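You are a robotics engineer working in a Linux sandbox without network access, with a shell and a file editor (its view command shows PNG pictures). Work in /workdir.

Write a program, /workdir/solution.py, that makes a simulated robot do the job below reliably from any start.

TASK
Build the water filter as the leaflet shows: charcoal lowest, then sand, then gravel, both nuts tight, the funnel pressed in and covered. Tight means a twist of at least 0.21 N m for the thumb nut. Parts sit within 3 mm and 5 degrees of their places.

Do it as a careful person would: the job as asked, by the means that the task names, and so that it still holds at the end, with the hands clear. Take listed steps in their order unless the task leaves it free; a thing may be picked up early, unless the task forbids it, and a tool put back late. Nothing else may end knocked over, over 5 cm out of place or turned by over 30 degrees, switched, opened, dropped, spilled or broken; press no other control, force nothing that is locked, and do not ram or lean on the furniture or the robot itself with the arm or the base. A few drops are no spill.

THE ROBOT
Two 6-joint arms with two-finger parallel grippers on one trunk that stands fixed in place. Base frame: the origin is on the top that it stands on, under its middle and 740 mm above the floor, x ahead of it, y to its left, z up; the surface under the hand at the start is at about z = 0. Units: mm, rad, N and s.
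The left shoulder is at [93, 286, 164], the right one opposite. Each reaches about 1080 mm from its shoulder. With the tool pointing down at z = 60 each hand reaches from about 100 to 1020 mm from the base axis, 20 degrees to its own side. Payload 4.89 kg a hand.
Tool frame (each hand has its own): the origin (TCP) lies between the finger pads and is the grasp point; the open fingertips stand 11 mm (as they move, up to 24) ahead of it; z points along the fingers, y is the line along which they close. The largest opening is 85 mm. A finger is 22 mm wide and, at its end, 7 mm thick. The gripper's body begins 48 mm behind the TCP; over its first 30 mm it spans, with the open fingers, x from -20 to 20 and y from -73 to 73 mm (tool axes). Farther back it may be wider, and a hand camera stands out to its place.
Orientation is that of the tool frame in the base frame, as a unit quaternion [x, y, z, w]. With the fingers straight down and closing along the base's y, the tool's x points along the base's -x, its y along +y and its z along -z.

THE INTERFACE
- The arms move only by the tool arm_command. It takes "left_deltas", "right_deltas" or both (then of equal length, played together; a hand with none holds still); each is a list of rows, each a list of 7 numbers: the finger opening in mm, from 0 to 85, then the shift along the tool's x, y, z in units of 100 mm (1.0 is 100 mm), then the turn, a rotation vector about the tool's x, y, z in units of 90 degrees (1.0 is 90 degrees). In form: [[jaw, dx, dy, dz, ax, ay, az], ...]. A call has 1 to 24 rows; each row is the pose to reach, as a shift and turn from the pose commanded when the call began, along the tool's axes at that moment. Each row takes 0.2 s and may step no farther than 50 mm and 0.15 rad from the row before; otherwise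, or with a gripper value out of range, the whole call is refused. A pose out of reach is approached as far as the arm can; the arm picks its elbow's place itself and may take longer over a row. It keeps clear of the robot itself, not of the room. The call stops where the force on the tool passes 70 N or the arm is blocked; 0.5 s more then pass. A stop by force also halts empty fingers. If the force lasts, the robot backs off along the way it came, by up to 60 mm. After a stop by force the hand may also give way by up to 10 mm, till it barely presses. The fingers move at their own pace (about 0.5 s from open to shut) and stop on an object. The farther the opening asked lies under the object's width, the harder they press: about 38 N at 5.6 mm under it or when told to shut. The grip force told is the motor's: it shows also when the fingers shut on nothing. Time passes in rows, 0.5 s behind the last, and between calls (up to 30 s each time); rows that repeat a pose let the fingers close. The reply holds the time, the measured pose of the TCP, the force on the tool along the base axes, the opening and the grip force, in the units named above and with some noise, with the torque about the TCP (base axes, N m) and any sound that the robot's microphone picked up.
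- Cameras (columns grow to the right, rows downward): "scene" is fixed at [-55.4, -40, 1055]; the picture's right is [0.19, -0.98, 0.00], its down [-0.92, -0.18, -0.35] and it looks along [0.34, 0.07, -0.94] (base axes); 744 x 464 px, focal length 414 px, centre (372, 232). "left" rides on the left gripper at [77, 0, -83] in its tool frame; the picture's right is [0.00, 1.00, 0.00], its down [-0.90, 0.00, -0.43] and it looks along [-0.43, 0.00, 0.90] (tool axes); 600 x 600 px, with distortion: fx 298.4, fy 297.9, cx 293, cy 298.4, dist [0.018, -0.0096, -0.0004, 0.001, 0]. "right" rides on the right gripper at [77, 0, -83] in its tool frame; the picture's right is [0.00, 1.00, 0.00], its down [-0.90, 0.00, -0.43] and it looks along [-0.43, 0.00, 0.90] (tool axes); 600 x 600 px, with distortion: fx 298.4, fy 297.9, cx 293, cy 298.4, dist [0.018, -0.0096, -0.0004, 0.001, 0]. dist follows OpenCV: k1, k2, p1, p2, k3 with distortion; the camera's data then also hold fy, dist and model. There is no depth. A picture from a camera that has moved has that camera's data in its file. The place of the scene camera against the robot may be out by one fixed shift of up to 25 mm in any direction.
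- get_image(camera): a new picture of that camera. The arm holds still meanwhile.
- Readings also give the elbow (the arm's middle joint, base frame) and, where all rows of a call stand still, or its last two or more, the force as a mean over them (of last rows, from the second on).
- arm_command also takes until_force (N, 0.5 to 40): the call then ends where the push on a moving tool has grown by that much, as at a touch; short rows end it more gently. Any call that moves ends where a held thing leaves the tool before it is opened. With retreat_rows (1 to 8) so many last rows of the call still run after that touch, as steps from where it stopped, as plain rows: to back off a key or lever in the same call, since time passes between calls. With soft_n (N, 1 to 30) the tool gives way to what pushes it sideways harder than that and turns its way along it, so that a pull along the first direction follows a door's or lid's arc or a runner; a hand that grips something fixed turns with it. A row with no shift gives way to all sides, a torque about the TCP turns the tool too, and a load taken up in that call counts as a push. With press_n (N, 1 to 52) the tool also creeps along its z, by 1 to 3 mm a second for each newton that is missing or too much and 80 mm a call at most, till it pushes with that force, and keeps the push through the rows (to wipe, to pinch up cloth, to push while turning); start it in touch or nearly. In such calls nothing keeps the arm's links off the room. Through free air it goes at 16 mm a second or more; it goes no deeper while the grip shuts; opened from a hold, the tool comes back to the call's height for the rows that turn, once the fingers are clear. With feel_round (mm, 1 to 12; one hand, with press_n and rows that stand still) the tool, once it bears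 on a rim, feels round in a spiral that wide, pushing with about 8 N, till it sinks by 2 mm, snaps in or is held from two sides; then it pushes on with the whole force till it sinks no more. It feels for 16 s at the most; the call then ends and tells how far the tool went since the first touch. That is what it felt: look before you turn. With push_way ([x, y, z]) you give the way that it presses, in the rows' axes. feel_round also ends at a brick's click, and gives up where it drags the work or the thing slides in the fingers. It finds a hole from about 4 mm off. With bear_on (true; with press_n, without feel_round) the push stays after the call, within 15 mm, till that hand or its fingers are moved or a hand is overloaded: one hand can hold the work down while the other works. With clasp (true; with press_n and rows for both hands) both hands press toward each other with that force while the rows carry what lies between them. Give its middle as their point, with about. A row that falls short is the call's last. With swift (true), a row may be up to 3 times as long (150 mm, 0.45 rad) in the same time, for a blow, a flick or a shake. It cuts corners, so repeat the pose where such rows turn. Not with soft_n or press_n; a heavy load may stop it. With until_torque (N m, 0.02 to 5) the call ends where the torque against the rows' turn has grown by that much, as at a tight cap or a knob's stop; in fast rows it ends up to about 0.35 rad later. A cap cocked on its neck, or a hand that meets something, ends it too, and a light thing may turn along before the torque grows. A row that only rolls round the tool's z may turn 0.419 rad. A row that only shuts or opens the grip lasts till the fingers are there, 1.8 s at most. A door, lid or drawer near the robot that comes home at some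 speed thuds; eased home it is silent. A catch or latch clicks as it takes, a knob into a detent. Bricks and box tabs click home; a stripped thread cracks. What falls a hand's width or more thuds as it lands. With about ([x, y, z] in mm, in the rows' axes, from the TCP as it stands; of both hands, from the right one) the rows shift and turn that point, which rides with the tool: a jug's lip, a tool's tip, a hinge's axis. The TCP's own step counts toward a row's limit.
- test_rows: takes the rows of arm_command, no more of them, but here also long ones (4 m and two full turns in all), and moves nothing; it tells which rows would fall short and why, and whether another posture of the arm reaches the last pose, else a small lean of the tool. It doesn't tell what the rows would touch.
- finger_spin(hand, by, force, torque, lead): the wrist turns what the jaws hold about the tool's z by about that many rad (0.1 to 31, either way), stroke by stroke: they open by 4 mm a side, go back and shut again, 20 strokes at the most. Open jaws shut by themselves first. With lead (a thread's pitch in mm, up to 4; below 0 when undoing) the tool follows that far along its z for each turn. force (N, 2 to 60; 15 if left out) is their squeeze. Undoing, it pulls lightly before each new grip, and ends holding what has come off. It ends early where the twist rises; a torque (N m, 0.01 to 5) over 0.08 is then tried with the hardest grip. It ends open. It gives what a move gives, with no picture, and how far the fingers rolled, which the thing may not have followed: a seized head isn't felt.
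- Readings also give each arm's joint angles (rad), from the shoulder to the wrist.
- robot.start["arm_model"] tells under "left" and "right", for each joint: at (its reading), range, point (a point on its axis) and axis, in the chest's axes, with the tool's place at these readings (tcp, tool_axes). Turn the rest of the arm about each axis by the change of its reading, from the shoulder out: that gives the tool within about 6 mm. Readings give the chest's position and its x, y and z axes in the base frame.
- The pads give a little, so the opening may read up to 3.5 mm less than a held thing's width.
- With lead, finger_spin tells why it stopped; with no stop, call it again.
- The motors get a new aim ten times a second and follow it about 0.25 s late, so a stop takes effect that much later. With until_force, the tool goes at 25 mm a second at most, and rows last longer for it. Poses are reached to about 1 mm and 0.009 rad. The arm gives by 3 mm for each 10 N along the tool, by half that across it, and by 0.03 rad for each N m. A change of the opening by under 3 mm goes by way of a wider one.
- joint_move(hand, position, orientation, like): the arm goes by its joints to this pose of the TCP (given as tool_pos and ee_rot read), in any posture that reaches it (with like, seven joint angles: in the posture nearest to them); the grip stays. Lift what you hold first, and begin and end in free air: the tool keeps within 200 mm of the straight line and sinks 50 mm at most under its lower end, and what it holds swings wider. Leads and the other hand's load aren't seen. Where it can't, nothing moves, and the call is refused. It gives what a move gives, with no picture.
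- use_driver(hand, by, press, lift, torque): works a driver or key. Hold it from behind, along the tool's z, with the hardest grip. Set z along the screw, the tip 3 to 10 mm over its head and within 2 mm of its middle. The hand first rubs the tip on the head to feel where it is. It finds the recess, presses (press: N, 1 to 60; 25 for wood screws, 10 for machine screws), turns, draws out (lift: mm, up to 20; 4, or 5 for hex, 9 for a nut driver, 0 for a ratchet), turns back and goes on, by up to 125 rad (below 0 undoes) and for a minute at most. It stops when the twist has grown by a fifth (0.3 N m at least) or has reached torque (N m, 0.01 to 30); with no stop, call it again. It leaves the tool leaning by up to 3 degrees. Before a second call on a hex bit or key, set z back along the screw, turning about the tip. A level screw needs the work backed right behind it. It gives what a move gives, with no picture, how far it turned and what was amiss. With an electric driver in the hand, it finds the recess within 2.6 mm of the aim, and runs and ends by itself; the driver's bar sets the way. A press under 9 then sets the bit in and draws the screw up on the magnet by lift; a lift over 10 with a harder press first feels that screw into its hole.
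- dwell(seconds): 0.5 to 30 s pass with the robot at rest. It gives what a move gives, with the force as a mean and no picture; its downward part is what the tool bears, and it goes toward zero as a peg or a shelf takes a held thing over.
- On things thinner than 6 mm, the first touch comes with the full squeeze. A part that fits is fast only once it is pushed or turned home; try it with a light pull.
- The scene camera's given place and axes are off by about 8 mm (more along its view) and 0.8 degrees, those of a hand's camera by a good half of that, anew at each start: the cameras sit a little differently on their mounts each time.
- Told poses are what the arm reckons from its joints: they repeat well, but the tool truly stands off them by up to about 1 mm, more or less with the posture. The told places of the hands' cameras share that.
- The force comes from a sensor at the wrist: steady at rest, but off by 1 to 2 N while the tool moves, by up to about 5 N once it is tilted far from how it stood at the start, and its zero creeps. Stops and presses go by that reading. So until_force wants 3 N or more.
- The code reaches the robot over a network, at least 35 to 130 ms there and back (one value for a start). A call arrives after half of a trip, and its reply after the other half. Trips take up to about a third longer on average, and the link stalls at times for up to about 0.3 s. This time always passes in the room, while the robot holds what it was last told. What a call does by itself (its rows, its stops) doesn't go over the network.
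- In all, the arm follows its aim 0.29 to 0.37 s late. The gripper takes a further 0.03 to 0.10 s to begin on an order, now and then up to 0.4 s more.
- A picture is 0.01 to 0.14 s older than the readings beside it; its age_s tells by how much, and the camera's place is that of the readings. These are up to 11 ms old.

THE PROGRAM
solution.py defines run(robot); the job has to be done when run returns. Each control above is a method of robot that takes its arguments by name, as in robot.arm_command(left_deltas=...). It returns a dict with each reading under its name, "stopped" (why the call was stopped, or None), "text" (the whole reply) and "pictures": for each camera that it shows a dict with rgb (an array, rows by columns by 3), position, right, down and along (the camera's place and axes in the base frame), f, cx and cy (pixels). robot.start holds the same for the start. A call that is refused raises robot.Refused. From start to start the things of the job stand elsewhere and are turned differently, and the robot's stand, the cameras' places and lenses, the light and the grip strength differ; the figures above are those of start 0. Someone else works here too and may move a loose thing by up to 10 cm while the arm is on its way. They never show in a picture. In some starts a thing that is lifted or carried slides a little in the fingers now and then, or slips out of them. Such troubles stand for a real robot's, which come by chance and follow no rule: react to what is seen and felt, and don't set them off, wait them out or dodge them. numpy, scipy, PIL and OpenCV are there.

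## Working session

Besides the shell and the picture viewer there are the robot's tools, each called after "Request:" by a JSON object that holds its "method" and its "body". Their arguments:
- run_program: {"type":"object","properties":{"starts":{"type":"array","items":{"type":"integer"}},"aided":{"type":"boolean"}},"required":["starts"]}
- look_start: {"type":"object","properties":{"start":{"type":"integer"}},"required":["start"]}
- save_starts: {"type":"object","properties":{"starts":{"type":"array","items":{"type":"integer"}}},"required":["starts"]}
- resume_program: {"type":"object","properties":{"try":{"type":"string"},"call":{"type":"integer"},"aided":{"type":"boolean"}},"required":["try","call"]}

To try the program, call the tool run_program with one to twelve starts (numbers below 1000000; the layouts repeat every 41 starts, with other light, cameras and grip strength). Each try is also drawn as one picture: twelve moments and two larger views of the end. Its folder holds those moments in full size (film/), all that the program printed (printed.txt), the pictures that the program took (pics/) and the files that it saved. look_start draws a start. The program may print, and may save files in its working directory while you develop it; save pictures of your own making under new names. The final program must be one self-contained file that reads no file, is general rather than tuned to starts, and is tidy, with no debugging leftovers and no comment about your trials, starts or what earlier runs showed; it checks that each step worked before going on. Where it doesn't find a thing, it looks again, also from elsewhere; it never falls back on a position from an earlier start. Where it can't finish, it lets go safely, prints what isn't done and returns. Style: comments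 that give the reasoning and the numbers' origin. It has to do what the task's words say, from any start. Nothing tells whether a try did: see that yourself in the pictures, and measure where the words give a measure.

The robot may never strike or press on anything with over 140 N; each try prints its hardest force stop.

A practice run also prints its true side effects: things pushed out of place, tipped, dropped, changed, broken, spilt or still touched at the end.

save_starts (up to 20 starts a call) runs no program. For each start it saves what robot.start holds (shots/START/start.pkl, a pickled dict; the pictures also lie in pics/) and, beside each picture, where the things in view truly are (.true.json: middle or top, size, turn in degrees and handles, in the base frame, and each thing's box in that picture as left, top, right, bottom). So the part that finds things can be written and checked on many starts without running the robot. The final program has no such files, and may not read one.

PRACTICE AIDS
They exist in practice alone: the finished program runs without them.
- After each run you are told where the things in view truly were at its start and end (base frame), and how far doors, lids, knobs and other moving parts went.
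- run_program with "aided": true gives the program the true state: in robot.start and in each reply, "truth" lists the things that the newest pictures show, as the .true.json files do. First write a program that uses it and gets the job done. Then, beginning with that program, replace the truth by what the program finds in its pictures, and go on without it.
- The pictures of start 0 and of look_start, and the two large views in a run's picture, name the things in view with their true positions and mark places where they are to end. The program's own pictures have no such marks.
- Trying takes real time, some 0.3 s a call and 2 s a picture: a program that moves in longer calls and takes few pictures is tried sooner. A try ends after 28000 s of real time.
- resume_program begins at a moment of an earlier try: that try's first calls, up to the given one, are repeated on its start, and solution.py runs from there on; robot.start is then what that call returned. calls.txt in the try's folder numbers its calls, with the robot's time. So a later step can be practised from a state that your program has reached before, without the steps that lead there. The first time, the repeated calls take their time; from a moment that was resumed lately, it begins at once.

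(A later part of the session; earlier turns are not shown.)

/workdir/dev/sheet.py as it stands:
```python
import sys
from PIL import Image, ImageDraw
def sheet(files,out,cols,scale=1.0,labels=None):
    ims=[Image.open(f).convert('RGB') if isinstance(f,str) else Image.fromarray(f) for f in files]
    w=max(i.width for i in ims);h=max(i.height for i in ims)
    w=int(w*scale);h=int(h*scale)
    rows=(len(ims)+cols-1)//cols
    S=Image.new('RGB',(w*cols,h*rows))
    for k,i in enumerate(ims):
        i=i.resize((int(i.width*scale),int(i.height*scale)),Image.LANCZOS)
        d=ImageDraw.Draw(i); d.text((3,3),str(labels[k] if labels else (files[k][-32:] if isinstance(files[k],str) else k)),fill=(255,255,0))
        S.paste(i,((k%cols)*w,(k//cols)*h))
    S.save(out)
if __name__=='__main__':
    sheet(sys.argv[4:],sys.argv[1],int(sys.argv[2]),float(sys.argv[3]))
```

View /workdir/view/a.png

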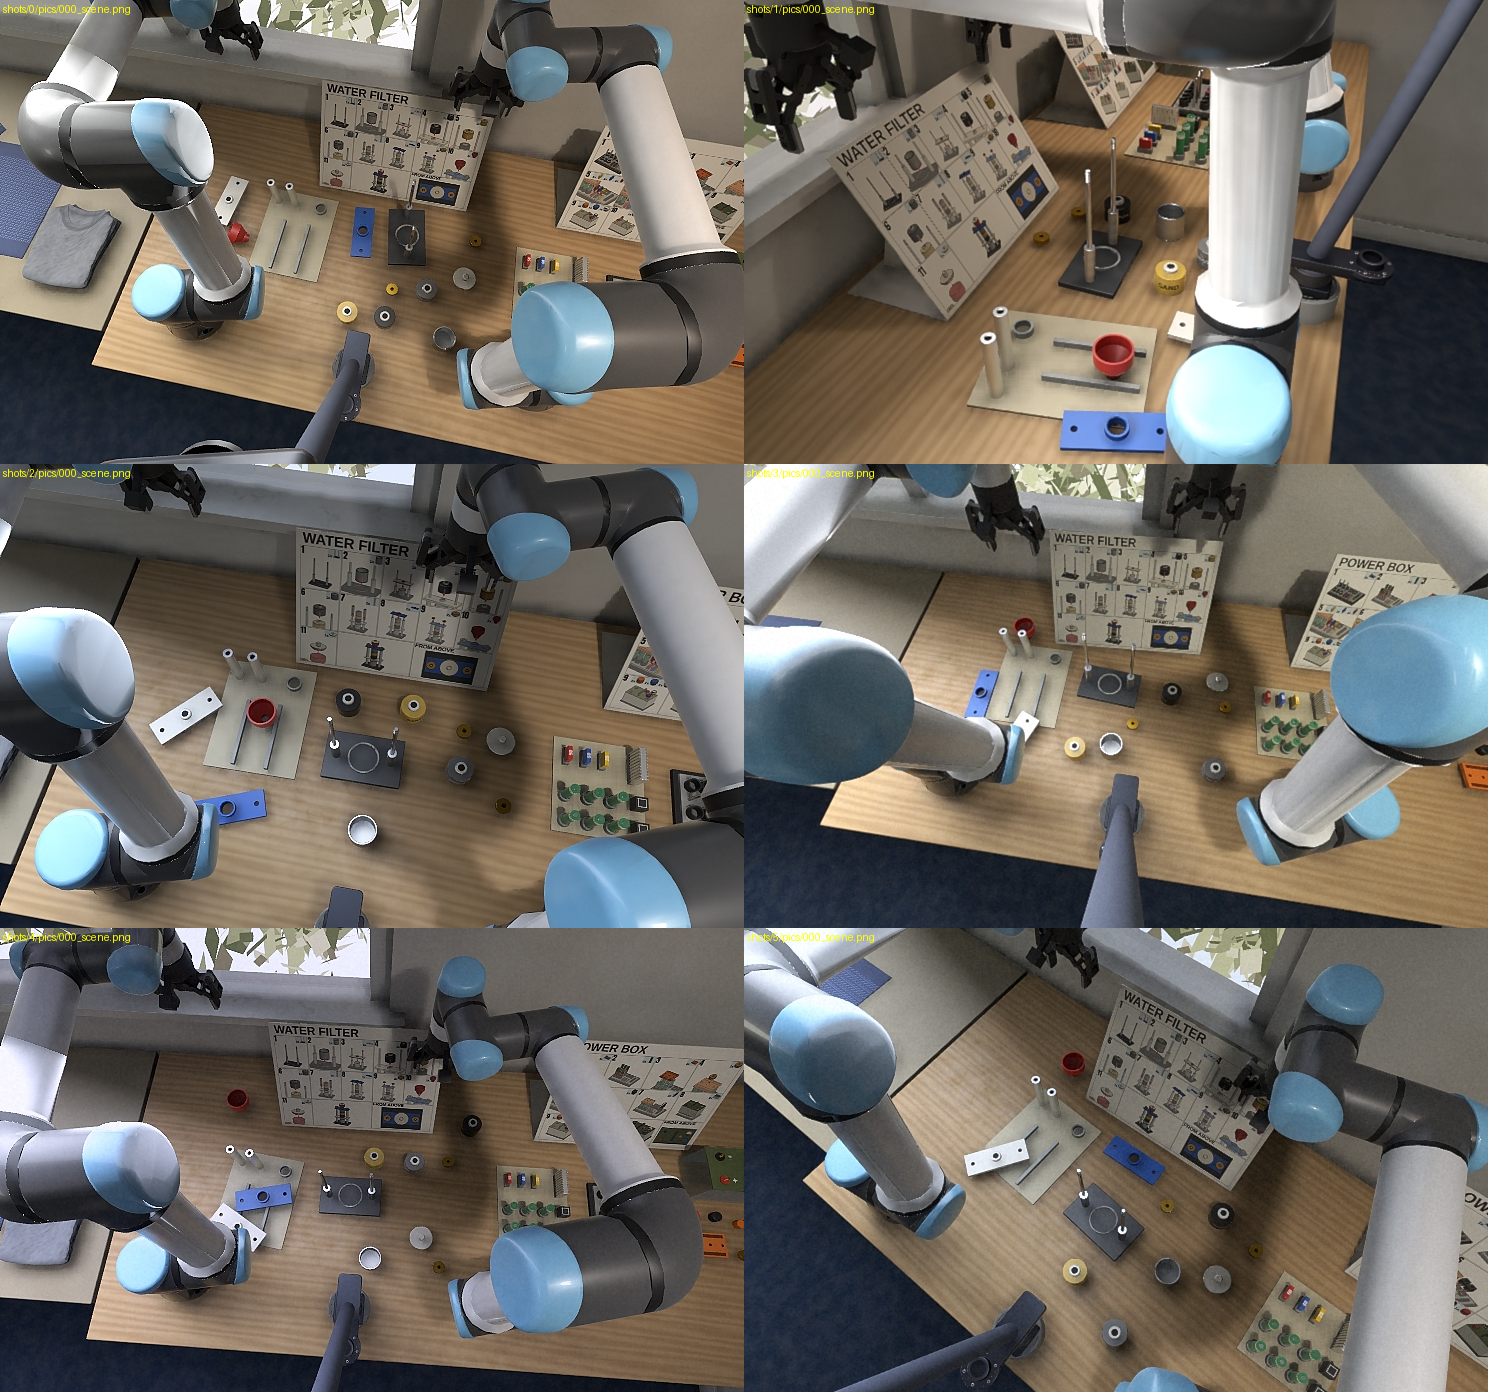

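View /workdir/view/b.png

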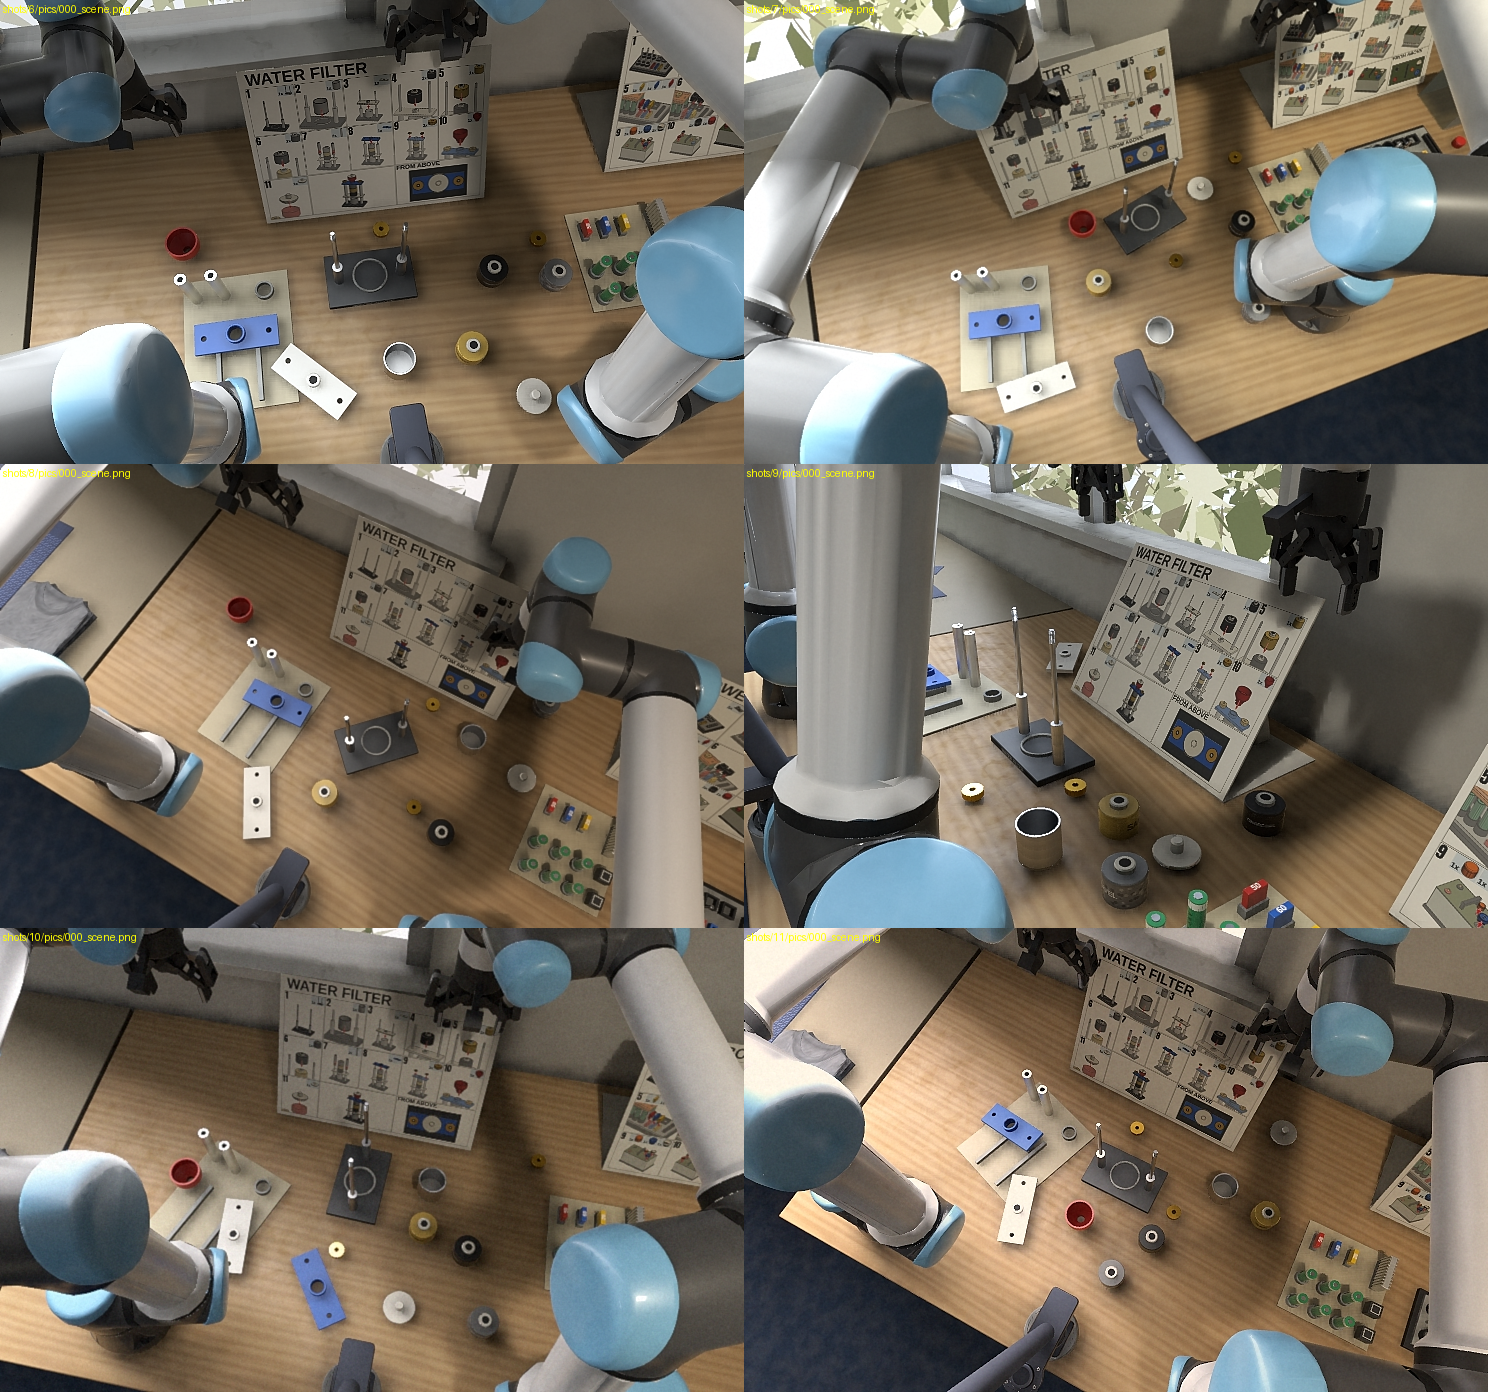

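Request:
{"method": "save_starts", "body": {"starts": [20,21,22,23,24,25,26,27,28,29,30,31,32,33,34,35,36,37,38,39]}}

```text
shots/20: start.pkl, pics/000_scene.true.json, pics/000_right.true.json, pics/000_left.true.json
shots/21: start.pkl, pics/000_scene.true.json, pics/000_right.true.json, pics/000_left.true.json
shots/22: start.pkl, pics/000_scene.true.json, pics/000_right.true.json, pics/000_left.true.json
shots/23: start.pkl, pics/000_scene.true.json, pics/000_right.true.json, pics/000_left.true.json
shots/24: start.pkl, pics/000_scene.true.json, pics/000_right.true.json, pics/000_left.true.json
shots/25: start.pkl, pics/000_scene.true.json, pics/000_right.true.json, pics/000_left.true.json
shots/26: start.pkl, pics/000_scene.true.json, pics/000_right.true.json, pics/000_left.true.json
shots/27: start.pkl, pics/000_scene.true.json, pics/000_right.true.json, pics/000_left.true.json
shots/28: start.pkl, pics/000_scene.true.json, pics/000_right.true.json, pics/000_left.true.json
shots/29: start.pkl, pics/000_scene.true.json, pics/000_right.true.json, pics/000_left.true.json
shots/30: start.pkl, pics/000_scene.true.json, pics/000_right.true.json, pics/000_left.true.json
shots/31: start.pkl, pics/000_scene.true.json, pics/000_right.true.json, pics/000_left.true.json
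shots/32: start.pkl, pics/000_scene.true.json, pics/000_right.true.json, pics/000_left.true.json
shots/33: start.pkl, pics/000_scene.true.json, pics/000_right.true.json, pics/000_left.true.json
shots/34: start.pkl, pics/000_scene.true.json, pics/000_right.true.json, pics/000_left.true.json
shots/35: start.pkl, pics/000_scene.true.json, pics/000_right.true.json, pics/000_left.true.json
shots/36: start.pkl, pics/000_scene.true.json, pics/000_right.true.json, pics/000_left.true.json
shots/37: start.pkl, pics/000_scene.true.json, pics/000_right.true.json, pics/000_left.true.json
shots/38: start.pkl, pics/000_scene.true.json, pics/000_right.true.json, pics/000_left.true.json
shots/39: start.pkl, pics/000_scene.true.json, pics/000_right.true.json, pics/000_left.true.json
```

```bash
cd /workdir; cat > dev/base.py <<'E'
import math, pickle, json
import numpy as np
from scipy.spatial.transform import Rotation as Rot

def down(yaw, pitch=0.0):
    """tool pointing down, x axis at yaw+180; pitch leans the fingers toward the yaw direction"""
    R = np.array([[-1.,0,0],[0,1,0],[0,0,-1]])
    return Rot.from_euler('z',yaw).as_matrix() @ Rot.from_euler('y',-pitch).as_matrix() @ R

class Arm:
    def __init__(s, W, hand):
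        s.W=W; s.hand=hand; s.jaw=85.0; s.sync()
    def sync(s):
        s.p=s.pos(); s.R=s.rot()
    def pos(s): return np.array(s.W.last[s.hand+'_tool_pos'],float)
    def rot(s): return Rot.from_quat(s.W.last[s.hand+'_ee_rot']).as_matrix()
    def force(s): return np.array(s.W.last[s.hand+'_wrist_force'],float)
    def width(s): return s.W.last[s.hand+'_width']
    def rows(s,poses):
        return [[float(j),*(s.R.T@(p-s.p)/100).tolist(),*(Rot.from_matrix(s.R.T@R).as_rotvec()/(math.pi/2)).tolist()] for p,R,j in poses]
    def send(s,poses,**kw):
        r=s.W.robot.arm_command(**{s.hand+'_deltas':s.rows(poses)},**kw)
        s.W.last=r; s.jaw=poses[-1][2]
        if r['stopped'] or kw.get('press_n'): s.sync()
        else: s.p,s.R=poses[-1][0].copy(),poses[-1][1].copy()
        return r
    def go(s,p=None,R=None,jaw=None,step=45,turn=0.14,hold=0,**kw):
        p=s.p if p is None else np.array(p,float); R=s.R if R is None else R; jaw=s.jaw if jaw is None else jaw
        rv=Rot.from_matrix(s.R.T@R).as_rotvec()
        n=max(1,math.ceil(np.linalg.norm(p-s.p)/step),math.ceil(np.linalg.norm(rv)/turn))
        poses=[(s.p+(p-s.p)*k/n,s.R@Rot.from_rotvec(rv*k/n).as_matrix(),jaw) for k in range(1,n+1)]+[(p,R,jaw)]*hold
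        while poses:
            m=min(len(poses),24)
            for i in range(m):
                if np.linalg.norm(Rot.from_matrix(s.R.T@poses[i][1]).as_rotvec())>2.8: m=i;break
            r=s.send(poses[:m],**kw); poses=poses[m:]
            if r['stopped']: print('STOP',r['stopped']); break
        return r
    def look(s):
        r=s.W.robot.get_image(camera=s.hand); s.W.last=r
        return r['pictures'][s.hand]

class World:
    def __init__(s,robot):
        s.robot=robot; s.last=robot.start
        s.L=Arm(s,'left'); s.R=Arm(s,'right')
E
cat dev/base.py > solution.py; cat >> solution.py <<'E'
def run(robot):
    W=World(robot); R=W.R; L=W.L
    r=R.go([400,-168,380]); print(r['text']); print(r.keys(), r['pictures'].keys())
    r=R.go([400,-10,330],down(0,0.9)); print(r['text'])
    r=robot.get_image(camera='right'); print(r['text']); print(r.keys())
    for y in (110,-10,-130):
        R.go([500,y,300],down(0,1.0)); R.look()
    print(robot.test_rows(right_deltas=[[85,3,0,0,0,0,0],[85,5,0,0,0,0,0]]))
E
```

```text
(no output)
```

Request:
{"method": "run_program", "body": {"starts": [2], "aided": true}}

```text
start 2: the program ran to its end; ended at 9 s after 10 calls; force stops 0; side effects: none; picture: runs/004_start2/film.png
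truly, at the start (base frame, mm): filter stand middle [325.0, 17.0, 111.0], turned 90.0 degrees; steel cup middle [180.0, -6.0, 26.0], turned -77.0 degrees; spacer sleeve middle [465.0, 313.0, 59.0], turned -90.0 degrees; spacer sleeve middle [465.0, 263.0, 59.0], turned -90.0 degrees; spout plate middle [355.0, 397.0, 12.0], turned -44.0 degrees; top plate middle [182.0, 262.0, 10.0], turned -70.0 degrees; charcoal cartridge middle [437.0, 68.0, 22.0], turned -54.0 degrees; sand cartridge middle [445.0, -68.0, 22.0], turned -162.0 degrees; gravel cartridge middle [329.0, -177.0, 22.0], turned -176.0 degrees; funnel lid middle [408.0, -257.0, 14.0], turned -176.0 degrees; thumb nut middle [416.0, -179.0, 8.0], turned -168.0 degrees; thumb nut middle [275.0, -270.0, 8.0], turned 50.0 degrees; funnel middle [376.0, 234.0, 31.0], turned -2.0 degrees; leaflet middle [614.0, -10.0, 133.0], turned -90.0 degrees; parts holder middle [381.0, 243.0, 14.0], turned -90.0 degrees
truly, at the end (base frame, mm): filter stand middle [325.0, 17.0, 111.0], turned 90.0 degrees; steel cup middle [180.0, -6.0, 26.0], turned -77.0 degrees; spacer sleeve middle [465.0, 313.0, 59.0], turned -90.0 degrees; spacer sleeve middle [465.0, 263.0, 59.0], turned -90.0 degrees; spout plate middle [355.0, 397.0, 12.0], turned -44.0 degrees; top plate middle [182.0, 262.0, 10.0], turned -70.0 degrees; charcoal cartridge middle [437.0, 68.0, 22.0], turned -54.0 degrees; sand cartridge middle [445.0, -68.0, 22.0], turned -162.0 degrees; gravel cartridge middle [329.0, -177.0, 22.0], turned -176.0 degrees; thumb nut middle [275.0, -270.0, 8.0], turned 50.0 degrees; funnel middle [376.0, 234.0, 31.0], turned -2.0 degrees; leaflet middle [614.0, -10.0, 133.0], turned -90.0 degrees; battery cell middle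 [317.0, -390.0, 38.0], turned -90.0 degrees; battery cell middle [267.0, -390.0, 38.0], turned -90.0 degrees; battery cell middle [317.0, -435.0, 38.0], turned -90.0 degrees; parts holder middle [381.0, 243.0, 14.0], turned -90.0 degrees
 [2.269, -3.665]
chest position: [-0.0, -0.0, 163.9]
chest axes: [[1.0, 0.0, 0.0], [0.0, 1.0, 0.0], [0.0, 0.0, 1.0]]
taken
dict_keys(['stopped', 'text', 'taken', 'truth', 'pictures'])
{'stopped': None, 'text': 'every row is in reach', 'every row is in reach': '', 'truth': [{'name': 'filter stand', 'centre': [325.0, 17.0, 111.0], 'size': [160.0, 100.0, 223.0], 'yaw': 90.0, 'tilt': 0, 'foot_top_z': [0.0, 223.0]}, {'name': 'steel cup', 'centre': [180.0, -6.0, 26.0], 'size': [54.0, 54.0, 52.0], 'yaw': -77.0, 'tilt': 0, 'foot_top_z': [0.0, 52.0]}, {'name': 'spacer sleeve', 'centre': [465.0, 313.0, 59.0], 'size': [20.0, 20.0, 108.0], 'yaw': -90.0, 'tilt': 0, 'foot_top_z': [5.0, 114.0]}, {'name': 'spacer sleeve', 'centre': [465.0, 263.0, 59.0], 'size': [20.0, 20.0, 108.0], 'yaw': -90.0, 'tilt': 0, 'foot_top_z': [5.0, 114.0]}, {'name': 'spout plate', 'centre': [355.0, 397.0, 12.0], 'size': [144.0, 54.0, 24.0], 'yaw': -44.0, 'tilt': 0, 'foot_top_z': [0.0, 24.0]}, {'name': 'top plate', 'centre': [182.0, 262.0, 10.0], 'size': [144.0, 54.0, 19.0], 'yaw': -70.0, 'tilt': 0, 'foot_top_z': [0.0, 19.0]}, {'name': 'charcoal cartridge', 'centre': [437.0, 68.0, 22.0], 'size': [52.0, 52.0, 43.0], 'yaw': -54.0, 'tilt': 0, 'foot_top_z': [0.0, 43.0]}, {'name': 'sand cartridge', 'centre': [445.0, -68.0, 22.0], 'size': [52.0, 52.0, 43.0], 'yaw': -162.0, 'tilt': 0, 'foot_top_z': [0.0, 43.0]}, {'name': 'gravel cartridge', 'centre': [329.0, -177.0, 22.0], 'size': [52.0, 52.0, 43.0], 'yaw': -176.0, 'tilt': 0, 'foot_top_z': [0.0, 43.0]}, {'name': 'funnel lid', 'centre':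 [408.0, -257.0, 14.0], 'size': [59.0, 59.0, 27.0], 'yaw': -176.0, 'tilt': 0, 'foot_top_z': [0.0, 27.0]}, {'name': 'thumb nut', 'centre': [416.0, -179.0, 8.0], 'size': [30.0, 30.0, 15.0], 'yaw': -168.0, 'tilt': 0, 'foot_top_z': [0.0, 15.0]}, {'name': 'thumb nut', 'centre': [275.0, -270.0, 8.0], 'size': [30.0, 30.0, 15.0], 'yaw': 50.0, 'tilt': 0, 'foot_top_z': [0.0, 15.0]}, {'name': 'funnel', 'centre': [376.0, 234.0, 31.0], 'size': [58.0, 58.0, 52.0], 'yaw': -2.0, 'tilt': 0, 'foot_top_z': [5.0, 57.0]}, {'name': 'leaflet', 'centre': [614.0, -10.0, 133.0], 'size': [420.0, 193.0, 265.0], 'yaw': -90.0, 'tilt': 0, 'foot_top_z': [0.0, 265.0]}, {'name': 'red fuse', 'centre': [397.0, -390.0, 23.0], 'size': [9.0, 29.0, 33.0], 'yaw': -90.0, 'tilt': 0, 'foot_top_z': [6.0, 39.0]}, {'name': 'battery cell', 'centre': [317.0, -390.0, 38.0], 'size': [18.0, 18.0, 65.0], 'yaw': -90.0, 'tilt': 0, 'foot_top_z': [5.0, 70.0]}], 'pictures': {}}
```

```bash
cd /workdir; ls runs/004_start2 runs/004_start2/*/; cat runs/004_start2/calls.txt; head -c 2500 runs/004_start2/printed.txt; python3 - <<'E'
import sys,glob; sys.path.insert(0,'dev')
from sheet import sheet
f=sorted(glob.glob('runs/004_start2/pics/*right.png'))
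sheet(f[-3:],'view/a.png',3,1.0)
E
```

```text
runs/004_start2:
calls.txt
film
film.png
pics
printed.txt
solution.py

runs/004_start2/film/:
00_0s.png
01_0s.png
02_0s.png
03_6s.png
04_6s.png
05_6s.png
06_6s.png
07_6s.png
08_6s.png
09_9s.png
10_9s.png
11_9s.png

runs/004_start2/pics/:
000_left.json
000_left.png
000_right.json
000_right.png
000_scene.json
000_scene.png
003_right.json
003_right.png
006_right.json
006_right.png
008_right.json
008_right.png
010_right.json
010_right.png
1 1.6 s arm_command
2 3.7 s arm_command
3 3.8 s get_image
4 5.5 s arm_command
5 5.6 s get_image
6 7.1 s arm_command
7 7.2 s get_image
8 8.5 s arm_command
9 8.6 s get_image
10 8.7 s test_rows
time_s: 1.6
left_tool_pos: [675.6, 439.1, 265.9]
left_ee_rot: [0.0, 1.0, 0.0, 0.0]
left_wrist_force: [0.2, 0.4, -0.1]
left_torque: [-0.05, 0.05, -0.02]
left_width: 85.1
left_grasp_force: 0.1
left_joint angles: [-0.25, 0.274, 0.0, 1.464, 1.737, 1.571, -0.251]
left_elbow: [173.2, 441.8, 573.0]
right_tool_pos: [399.6, -168.3, 380.2]
right_ee_rot: [0.0, 1.0, 0.001, 0.002]
right_wrist_force: [0.0, -0.2, 0.0]
right_torque: [0.02, -0.03, -0.02]
right_width: 85.1
right_grasp_force: 0.1
right_joint angles: [0.314, -0.213, 0.0, 1.676, 1.466, 1.571, 0.314]
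right_elbow: [-27.0, -441.0, 579.0]
right joints allow a turn about the tool's z of: [2.618, -3.316]
chest position: [-0.1, -0.0, 163.9]
chest axes: [[1.0, -0.0001, 0.0], [0.0001, 1.0, 0.0], [0.0, 0.0, 1.0]]
dict_keys(['stopped', 'text', 'time_s', 'left_tool_pos', 'left_ee_rot', 'left_wrist_force', 'left_torque', 'left_width', 'left_grasp_force', 'left_joint angles', 'left_elbow', 'right_tool_pos', 'right_ee_rot', 'right_wrist_force', 'right_torque', 'right_width', 'right_grasp_force', 'right_joint angles', 'right_elbow', "right joints allow a turn about the tool's z of", 'chest position', 'chest axes', 'truth', 'pictures']) dict_keys([])
time_s: 3.7
left_tool_pos: [675.6, 439.3, 265.8]
left_ee_rot: [0.0, 1.0, 0.0, 0.0]
left_wrist_force: [0.1, 0.3, -0.7]
left_torque: [-0.04, 0.01, -0.02]
left_width: 85.1
left_grasp_force: 0.0
left_joint angles: [-0.25, 0.274, 0.0, 1.464, 1.737, 1.571, -0.251]
left_elbow: [173.2, 441.8, 573.0]
right_tool_pos: [400.5, -10.5, 329.7]
right_ee_rot: [0.0, 0.901, -0.002, 0.434]
right_wrist_force: [1.0, 0.8, -0.2]
right_torque: [-0.11, 0.0, -0.09]
right_width: 85.1
right_grasp_force: 0.1
right_joint angles: [0.906, -0.04, 0.0, 2.056, 2.67, 2.236, 0.674]
right_elbow: [43.9, -428.8, 589.0]
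right joints allow a turn about the tool's z of: [2.269, -3.665]
chest position: [-0.0, -0.0, 163.9]
chest axes: [[1.0, 0.0, 0.0], [0.0, 1.0, 0.0], [0.0, 0.0, 1.0]]
taken
dict_keys(['stopped', 'text', 'taken', 'truth', 'pictures'])
{'stopped': None, 'text': 'every row is in reach', 'every row is in reach': '', 'truth': [{'name': 'filter stand', 'centre': [325.0, 17.0, 111.0], 'size': [160.0, 100.0, 223.0], 'yaw': 90.0, 'tilt': 0, 'foot_top_z': [0.0, 223.0]}, {'name': 'steel cup', 'centre': [180.0, -6.0, 26.0], 'size': [54.0, 54.0, 52.0], 'yaw': -77.0, 'tilt': 0, 'foot_top_z': [0.0, 52.0]}, {'name': 'spacer sleeve', 'centre': [465.0, 313.0, 59.0], 'size': [20.0, 20.0, 108.0], 'yaw': -90.0, 'tilt': 0, 'foot_
```

View /workdir/view/a.png

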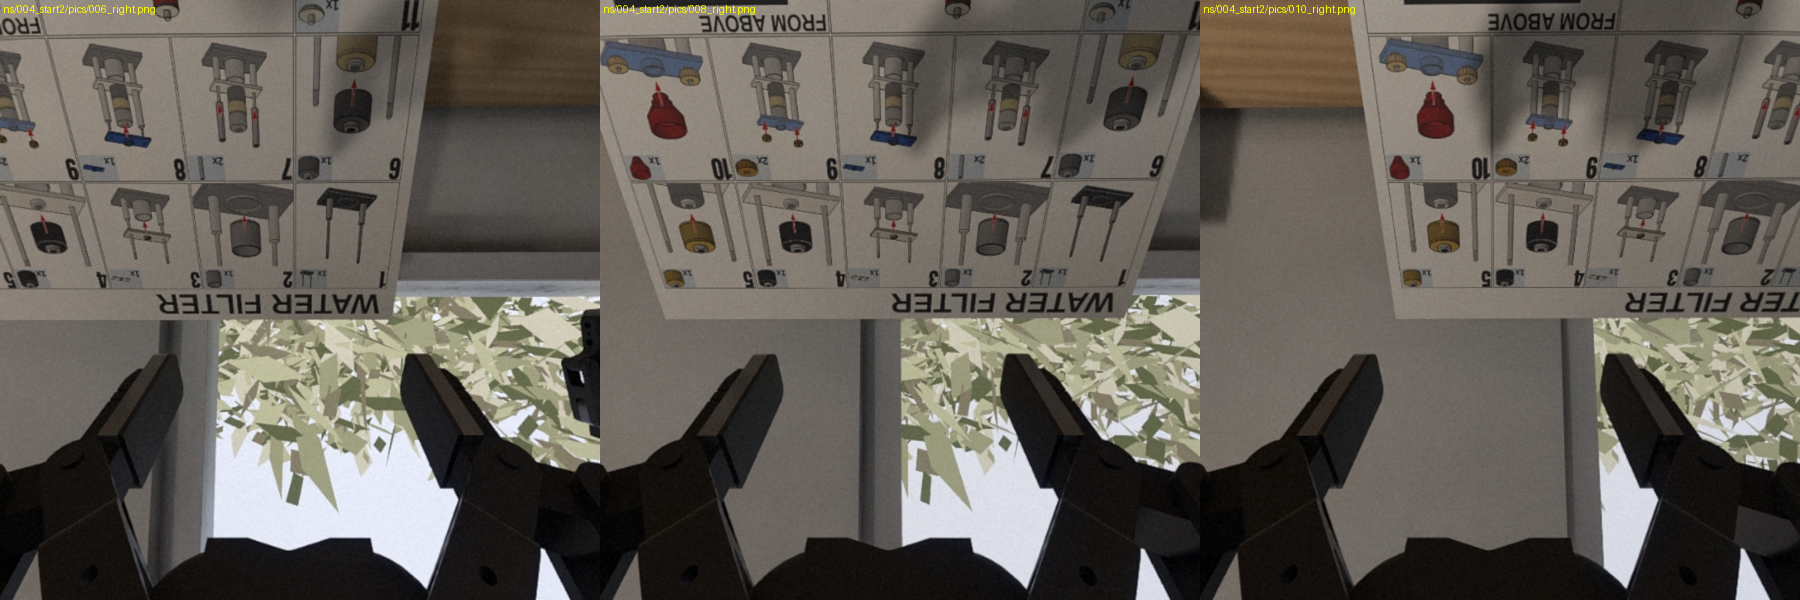

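View /workdir/runs/004_start2/film.png

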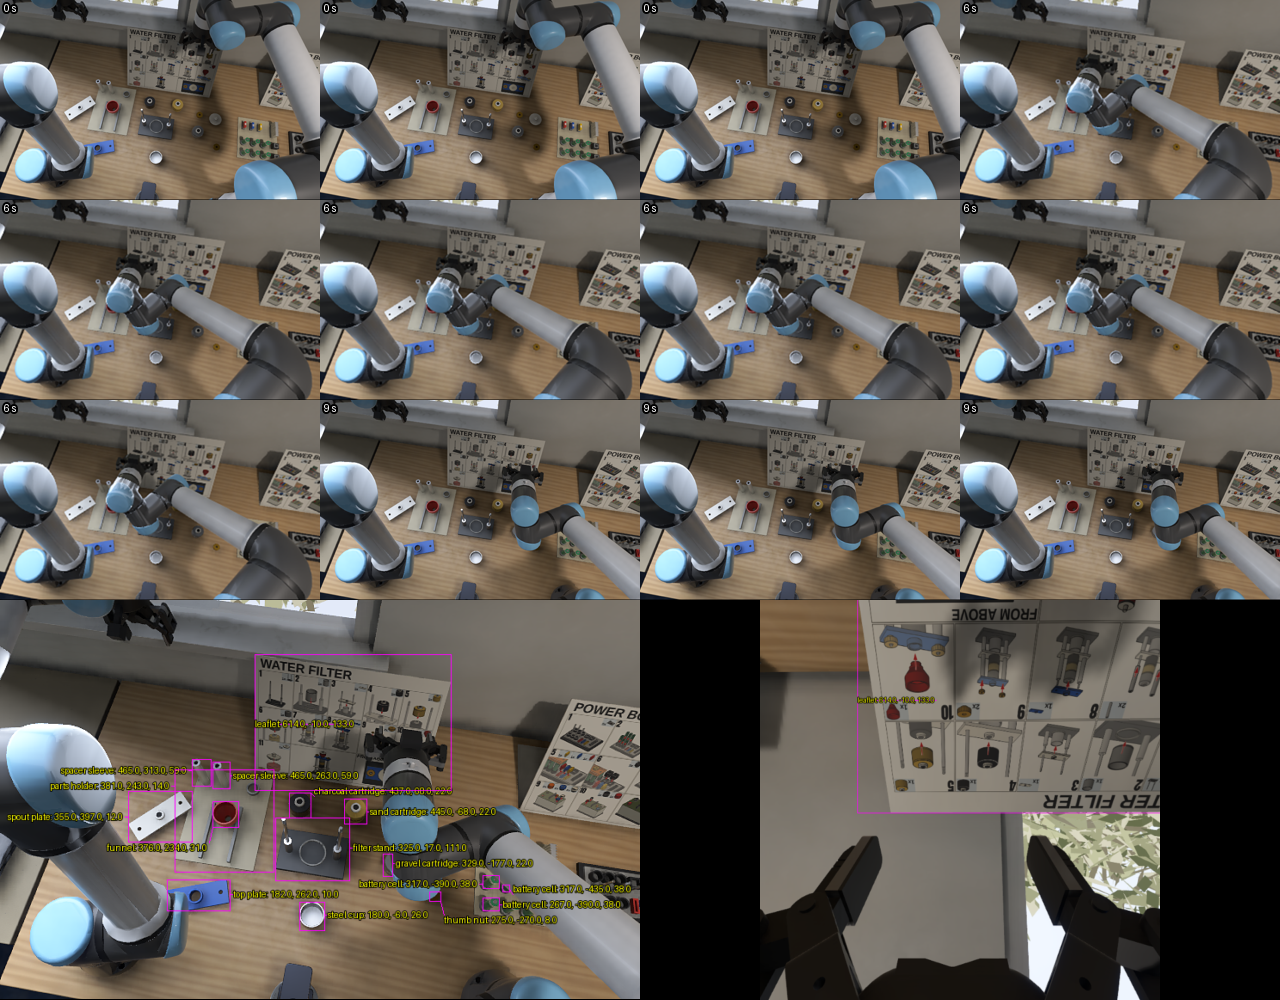

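```bash
cd /workdir; cat dev/base.py > solution.py; cat >> solution.py <<'E'
def campose(cam, target, yaw):
    """tool pose such that camera sits at cam and sees target a bit above picture centre"""
    pass
def run(robot):
    W=World(robot); R=W.R; L=W.L
    R.go([520,-100,380])
    for y in (-130,-10,110):
        R.go([590,y,270],down(0,0.3)); R.look()
    R.go([520,110,300],down(0,0.0))
    for y in (110,-10,-130):
        R.go([520,y,300],down(0,0.0)); R.look()
    # parts on the right
    R.go([400,-200,300]); R.look()
    R.go([370,-200,120]); R.look()
    R.go([370,-200,80],down(0,0.35)); R.look()
    R.go([300,-180,120],down(0,0)); R.go([300,-180,300])
    R.go([340,17,290]); R.look()
    R.go([280,17,290]); R.look()
    R.go([200,-100,290]); R.go([200,-6,130]); R.look()
    R.go([215,0,130],down(0,0.4)); R.look()
    R.go([200,-100,290],down(0,0)); R.go([400,-300,330])
    L.go([500,350,330]); L.go([420,300,260]); L.look()
    L.go([400,400,130]); L.look()
    L.go([380,380,130]); L.go([370,250,160]); L.look()
    L.go([260,262,130]); L.look()
    print(robot.test_rows(left_deltas=[[85,1,0,0,0,0,0],[85,1,0,1,0,0,0],[85,2,0,1,0,0,0]])['text'])
E
```

```text
(no output)
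```

Request:
{"method": "run_program", "body": {"starts": [2]}}

```text
start 2: the program ran to its end; ended at 39 s after 44 calls; force stops 0; side effects: none; picture: runs/005_start2/film.png
truly, at the start (base frame, mm): filter stand middle [325.0, 17.0, 111.0], turned 90.0 degrees; steel cup middle [180.0, -6.0, 26.0], turned -77.0 degrees; spacer sleeve middle [465.0, 313.0, 59.0], turned -90.0 degrees; spacer sleeve middle [465.0, 263.0, 59.0], turned -90.0 degrees; spout plate middle [355.0, 397.0, 12.0], turned -44.0 degrees; top plate middle [182.0, 262.0, 10.0], turned -70.0 degrees; charcoal cartridge middle [437.0, 68.0, 22.0], turned -54.0 degrees; sand cartridge middle [445.0, -68.0, 22.0], turned -162.0 degrees; gravel cartridge middle [329.0, -177.0, 22.0], turned -176.0 degrees; funnel lid middle [408.0, -257.0, 14.0], turned -176.0 degrees; thumb nut middle [416.0, -179.0, 8.0], turned -168.0 degrees; thumb nut middle [275.0, -270.0, 8.0], turned 50.0 degrees; funnel middle [376.0, 234.0, 31.0], turned -2.0 degrees; leaflet middle [614.0, -10.0, 133.0], turned -90.0 degrees; parts holder middle [381.0, 243.0, 14.0], turned -90.0 degrees
truly, at the end (base frame, mm): filter stand middle [325.0, 17.0, 111.0], turned 90.0 degrees; steel cup middle [180.0, -6.0, 26.0], turned -77.0 degrees; spacer sleeve middle [465.0, 313.0, 59.0], turned -90.0 degrees; spacer sleeve middle [465.0, 263.0, 59.0], turned -90.0 degrees; spout plate middle [355.0, 397.0, 12.0], turned -44.0 degrees; top plate middle [182.0, 262.0, 10.0], turned -70.0 degrees; charcoal cartridge middle [437.0, 68.0, 22.0], turned -54.0 degrees; sand cartridge middle [445.0, -68.0, 22.0], turned -162.0 degrees; gravel cartridge middle [329.0, -177.0, 22.0], turned -176.0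 degrees; funnel lid middle [408.0, -257.0, 14.0], turned -176.0 degrees; thumb nut middle [416.0, -179.0, 8.0], turned -168.0 degrees; thumb nut middle [275.0, -270.0, 8.0], turned 50.0 degrees; funnel middle [376.0, 234.0, 31.0], turned -2.0 degrees; parts holder middle [381.0, 243.0, 14.0], turned -90.0 degrees; red fuse middle [397.0, -390.0, 23.0], turned -90.0 degrees; battery cell middle [317.0, -390.0, 38.0], turned -90.0 degrees
left hand would fall short: row 1, 2, 3 (row 1: the arm would meet the robot's body; short by 35.0 mm and 0.0 rad; no clear posture reaches the last pose from here; it does with the tool turned by [0.367, 0.367, 0.0] rad about the base axes)
```

```bash
cd /workdir; cat > dev/cam.py <<'E'
import json, numpy as np, cv2
def load(f):
    d=json.load(open(f[:-4]+'.json')); d['rgb']=cv2.imread(f)[...,::-1].copy()
    for k in ('position','right','down','along'): d[k]=np.array(d[k],float)
    return d
def proj(c,P):
    P=np.asarray(P,float)-c['position']
    x=P@c['right'];y=P@c['down'];z=P@c['along']; x=x/z;y=y/z
    if 'dist' in c:
        k1,k2,p1,p2,k3=c['dist']; r2=x*x+y*y; k=1+r2*(k1+r2*(k2+r2*k3))
        x,y=x*k+2*p1*x*y+p2*(r2+2*x*x), y*k+p1*(r2+2*y*y)+2*p2*x*y
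    return np.stack([c['cx']+c['f']*x,c['cy']+c.get('fy',c['f'])*y],-1)
def rectify(c,o,u,v,w,h,s=1.0):
    U,V=np.meshgrid(np.arange(w),np.arange(h))
    P=np.array(o)+U[...,None]*np.array(u)*s+V[...,None]*np.array(v)*s
    q=proj(c,P).astype(np.float32)
    return cv2.remap(c['rgb'],q[...,0],q[...,1],cv2.INTER_CUBIC)
def aim(c,P,size,px=400):
    """virtual camera view centred on P, upright, size mm wide"""
    a=np.array(P,float)-c['position']; a/=np.linalg.norm(a)
    r=np.cross(a,[0,0,1.]); r/=np.linalg.norm(r); d=np.cross(a,r)
    s=size/px
    return rectify(c,np.array(P)-r*size/2-d*size/2,r,d,px,px,s)
def bright(im,q=99.5):
    return (255*np.clip(im/np.percentile(im,q),0,1)**0.8).astype(np.uint8)
E
python3 - <<'E'
import sys,glob; sys.path.insert(0,'dev')
from sheet import sheet; from cam import *
f=sorted(glob.glob('runs/005_start2/pics/*[tf].png')); print([x[-13:] for x in f])
f=[x for x in f if '000_' not in x]
ims=[]
for i in (2,1,0):
    c=load(f[i]); ims.append(bright(cv2.resize(c['rgb'][:400][::-1,::-1],None,fx=1.5,fy=1.5,interpolation=cv2.INTER_CUBIC)))
c=load(f[4]); ims.append(bright(cv2.resize(c['rgb'][:400][::-1,::-1],None,fx=1.5,fy=1.5,interpolation=cv2.INTER_CUBIC)))
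sheet(ims,'view/a.png',2,1.0)
sheet([bright(load(x)['rgb'][::-1,::-1]) for x in f[6:]],'view/b.png',4,0.8)
E
```

```text
['/000_left.png', '000_right.png', '003_right.png', '005_right.png', '008_right.png', '011_right.png', '013_right.png', '016_right.png', '018_right.png', '020_right.png', '022_right.png', '027_right.png', '029_right.png', '033_right.png', '035_right.png', '/041_left.png', '/043_left.png', '/047_left.png', '/049_left.png']
```

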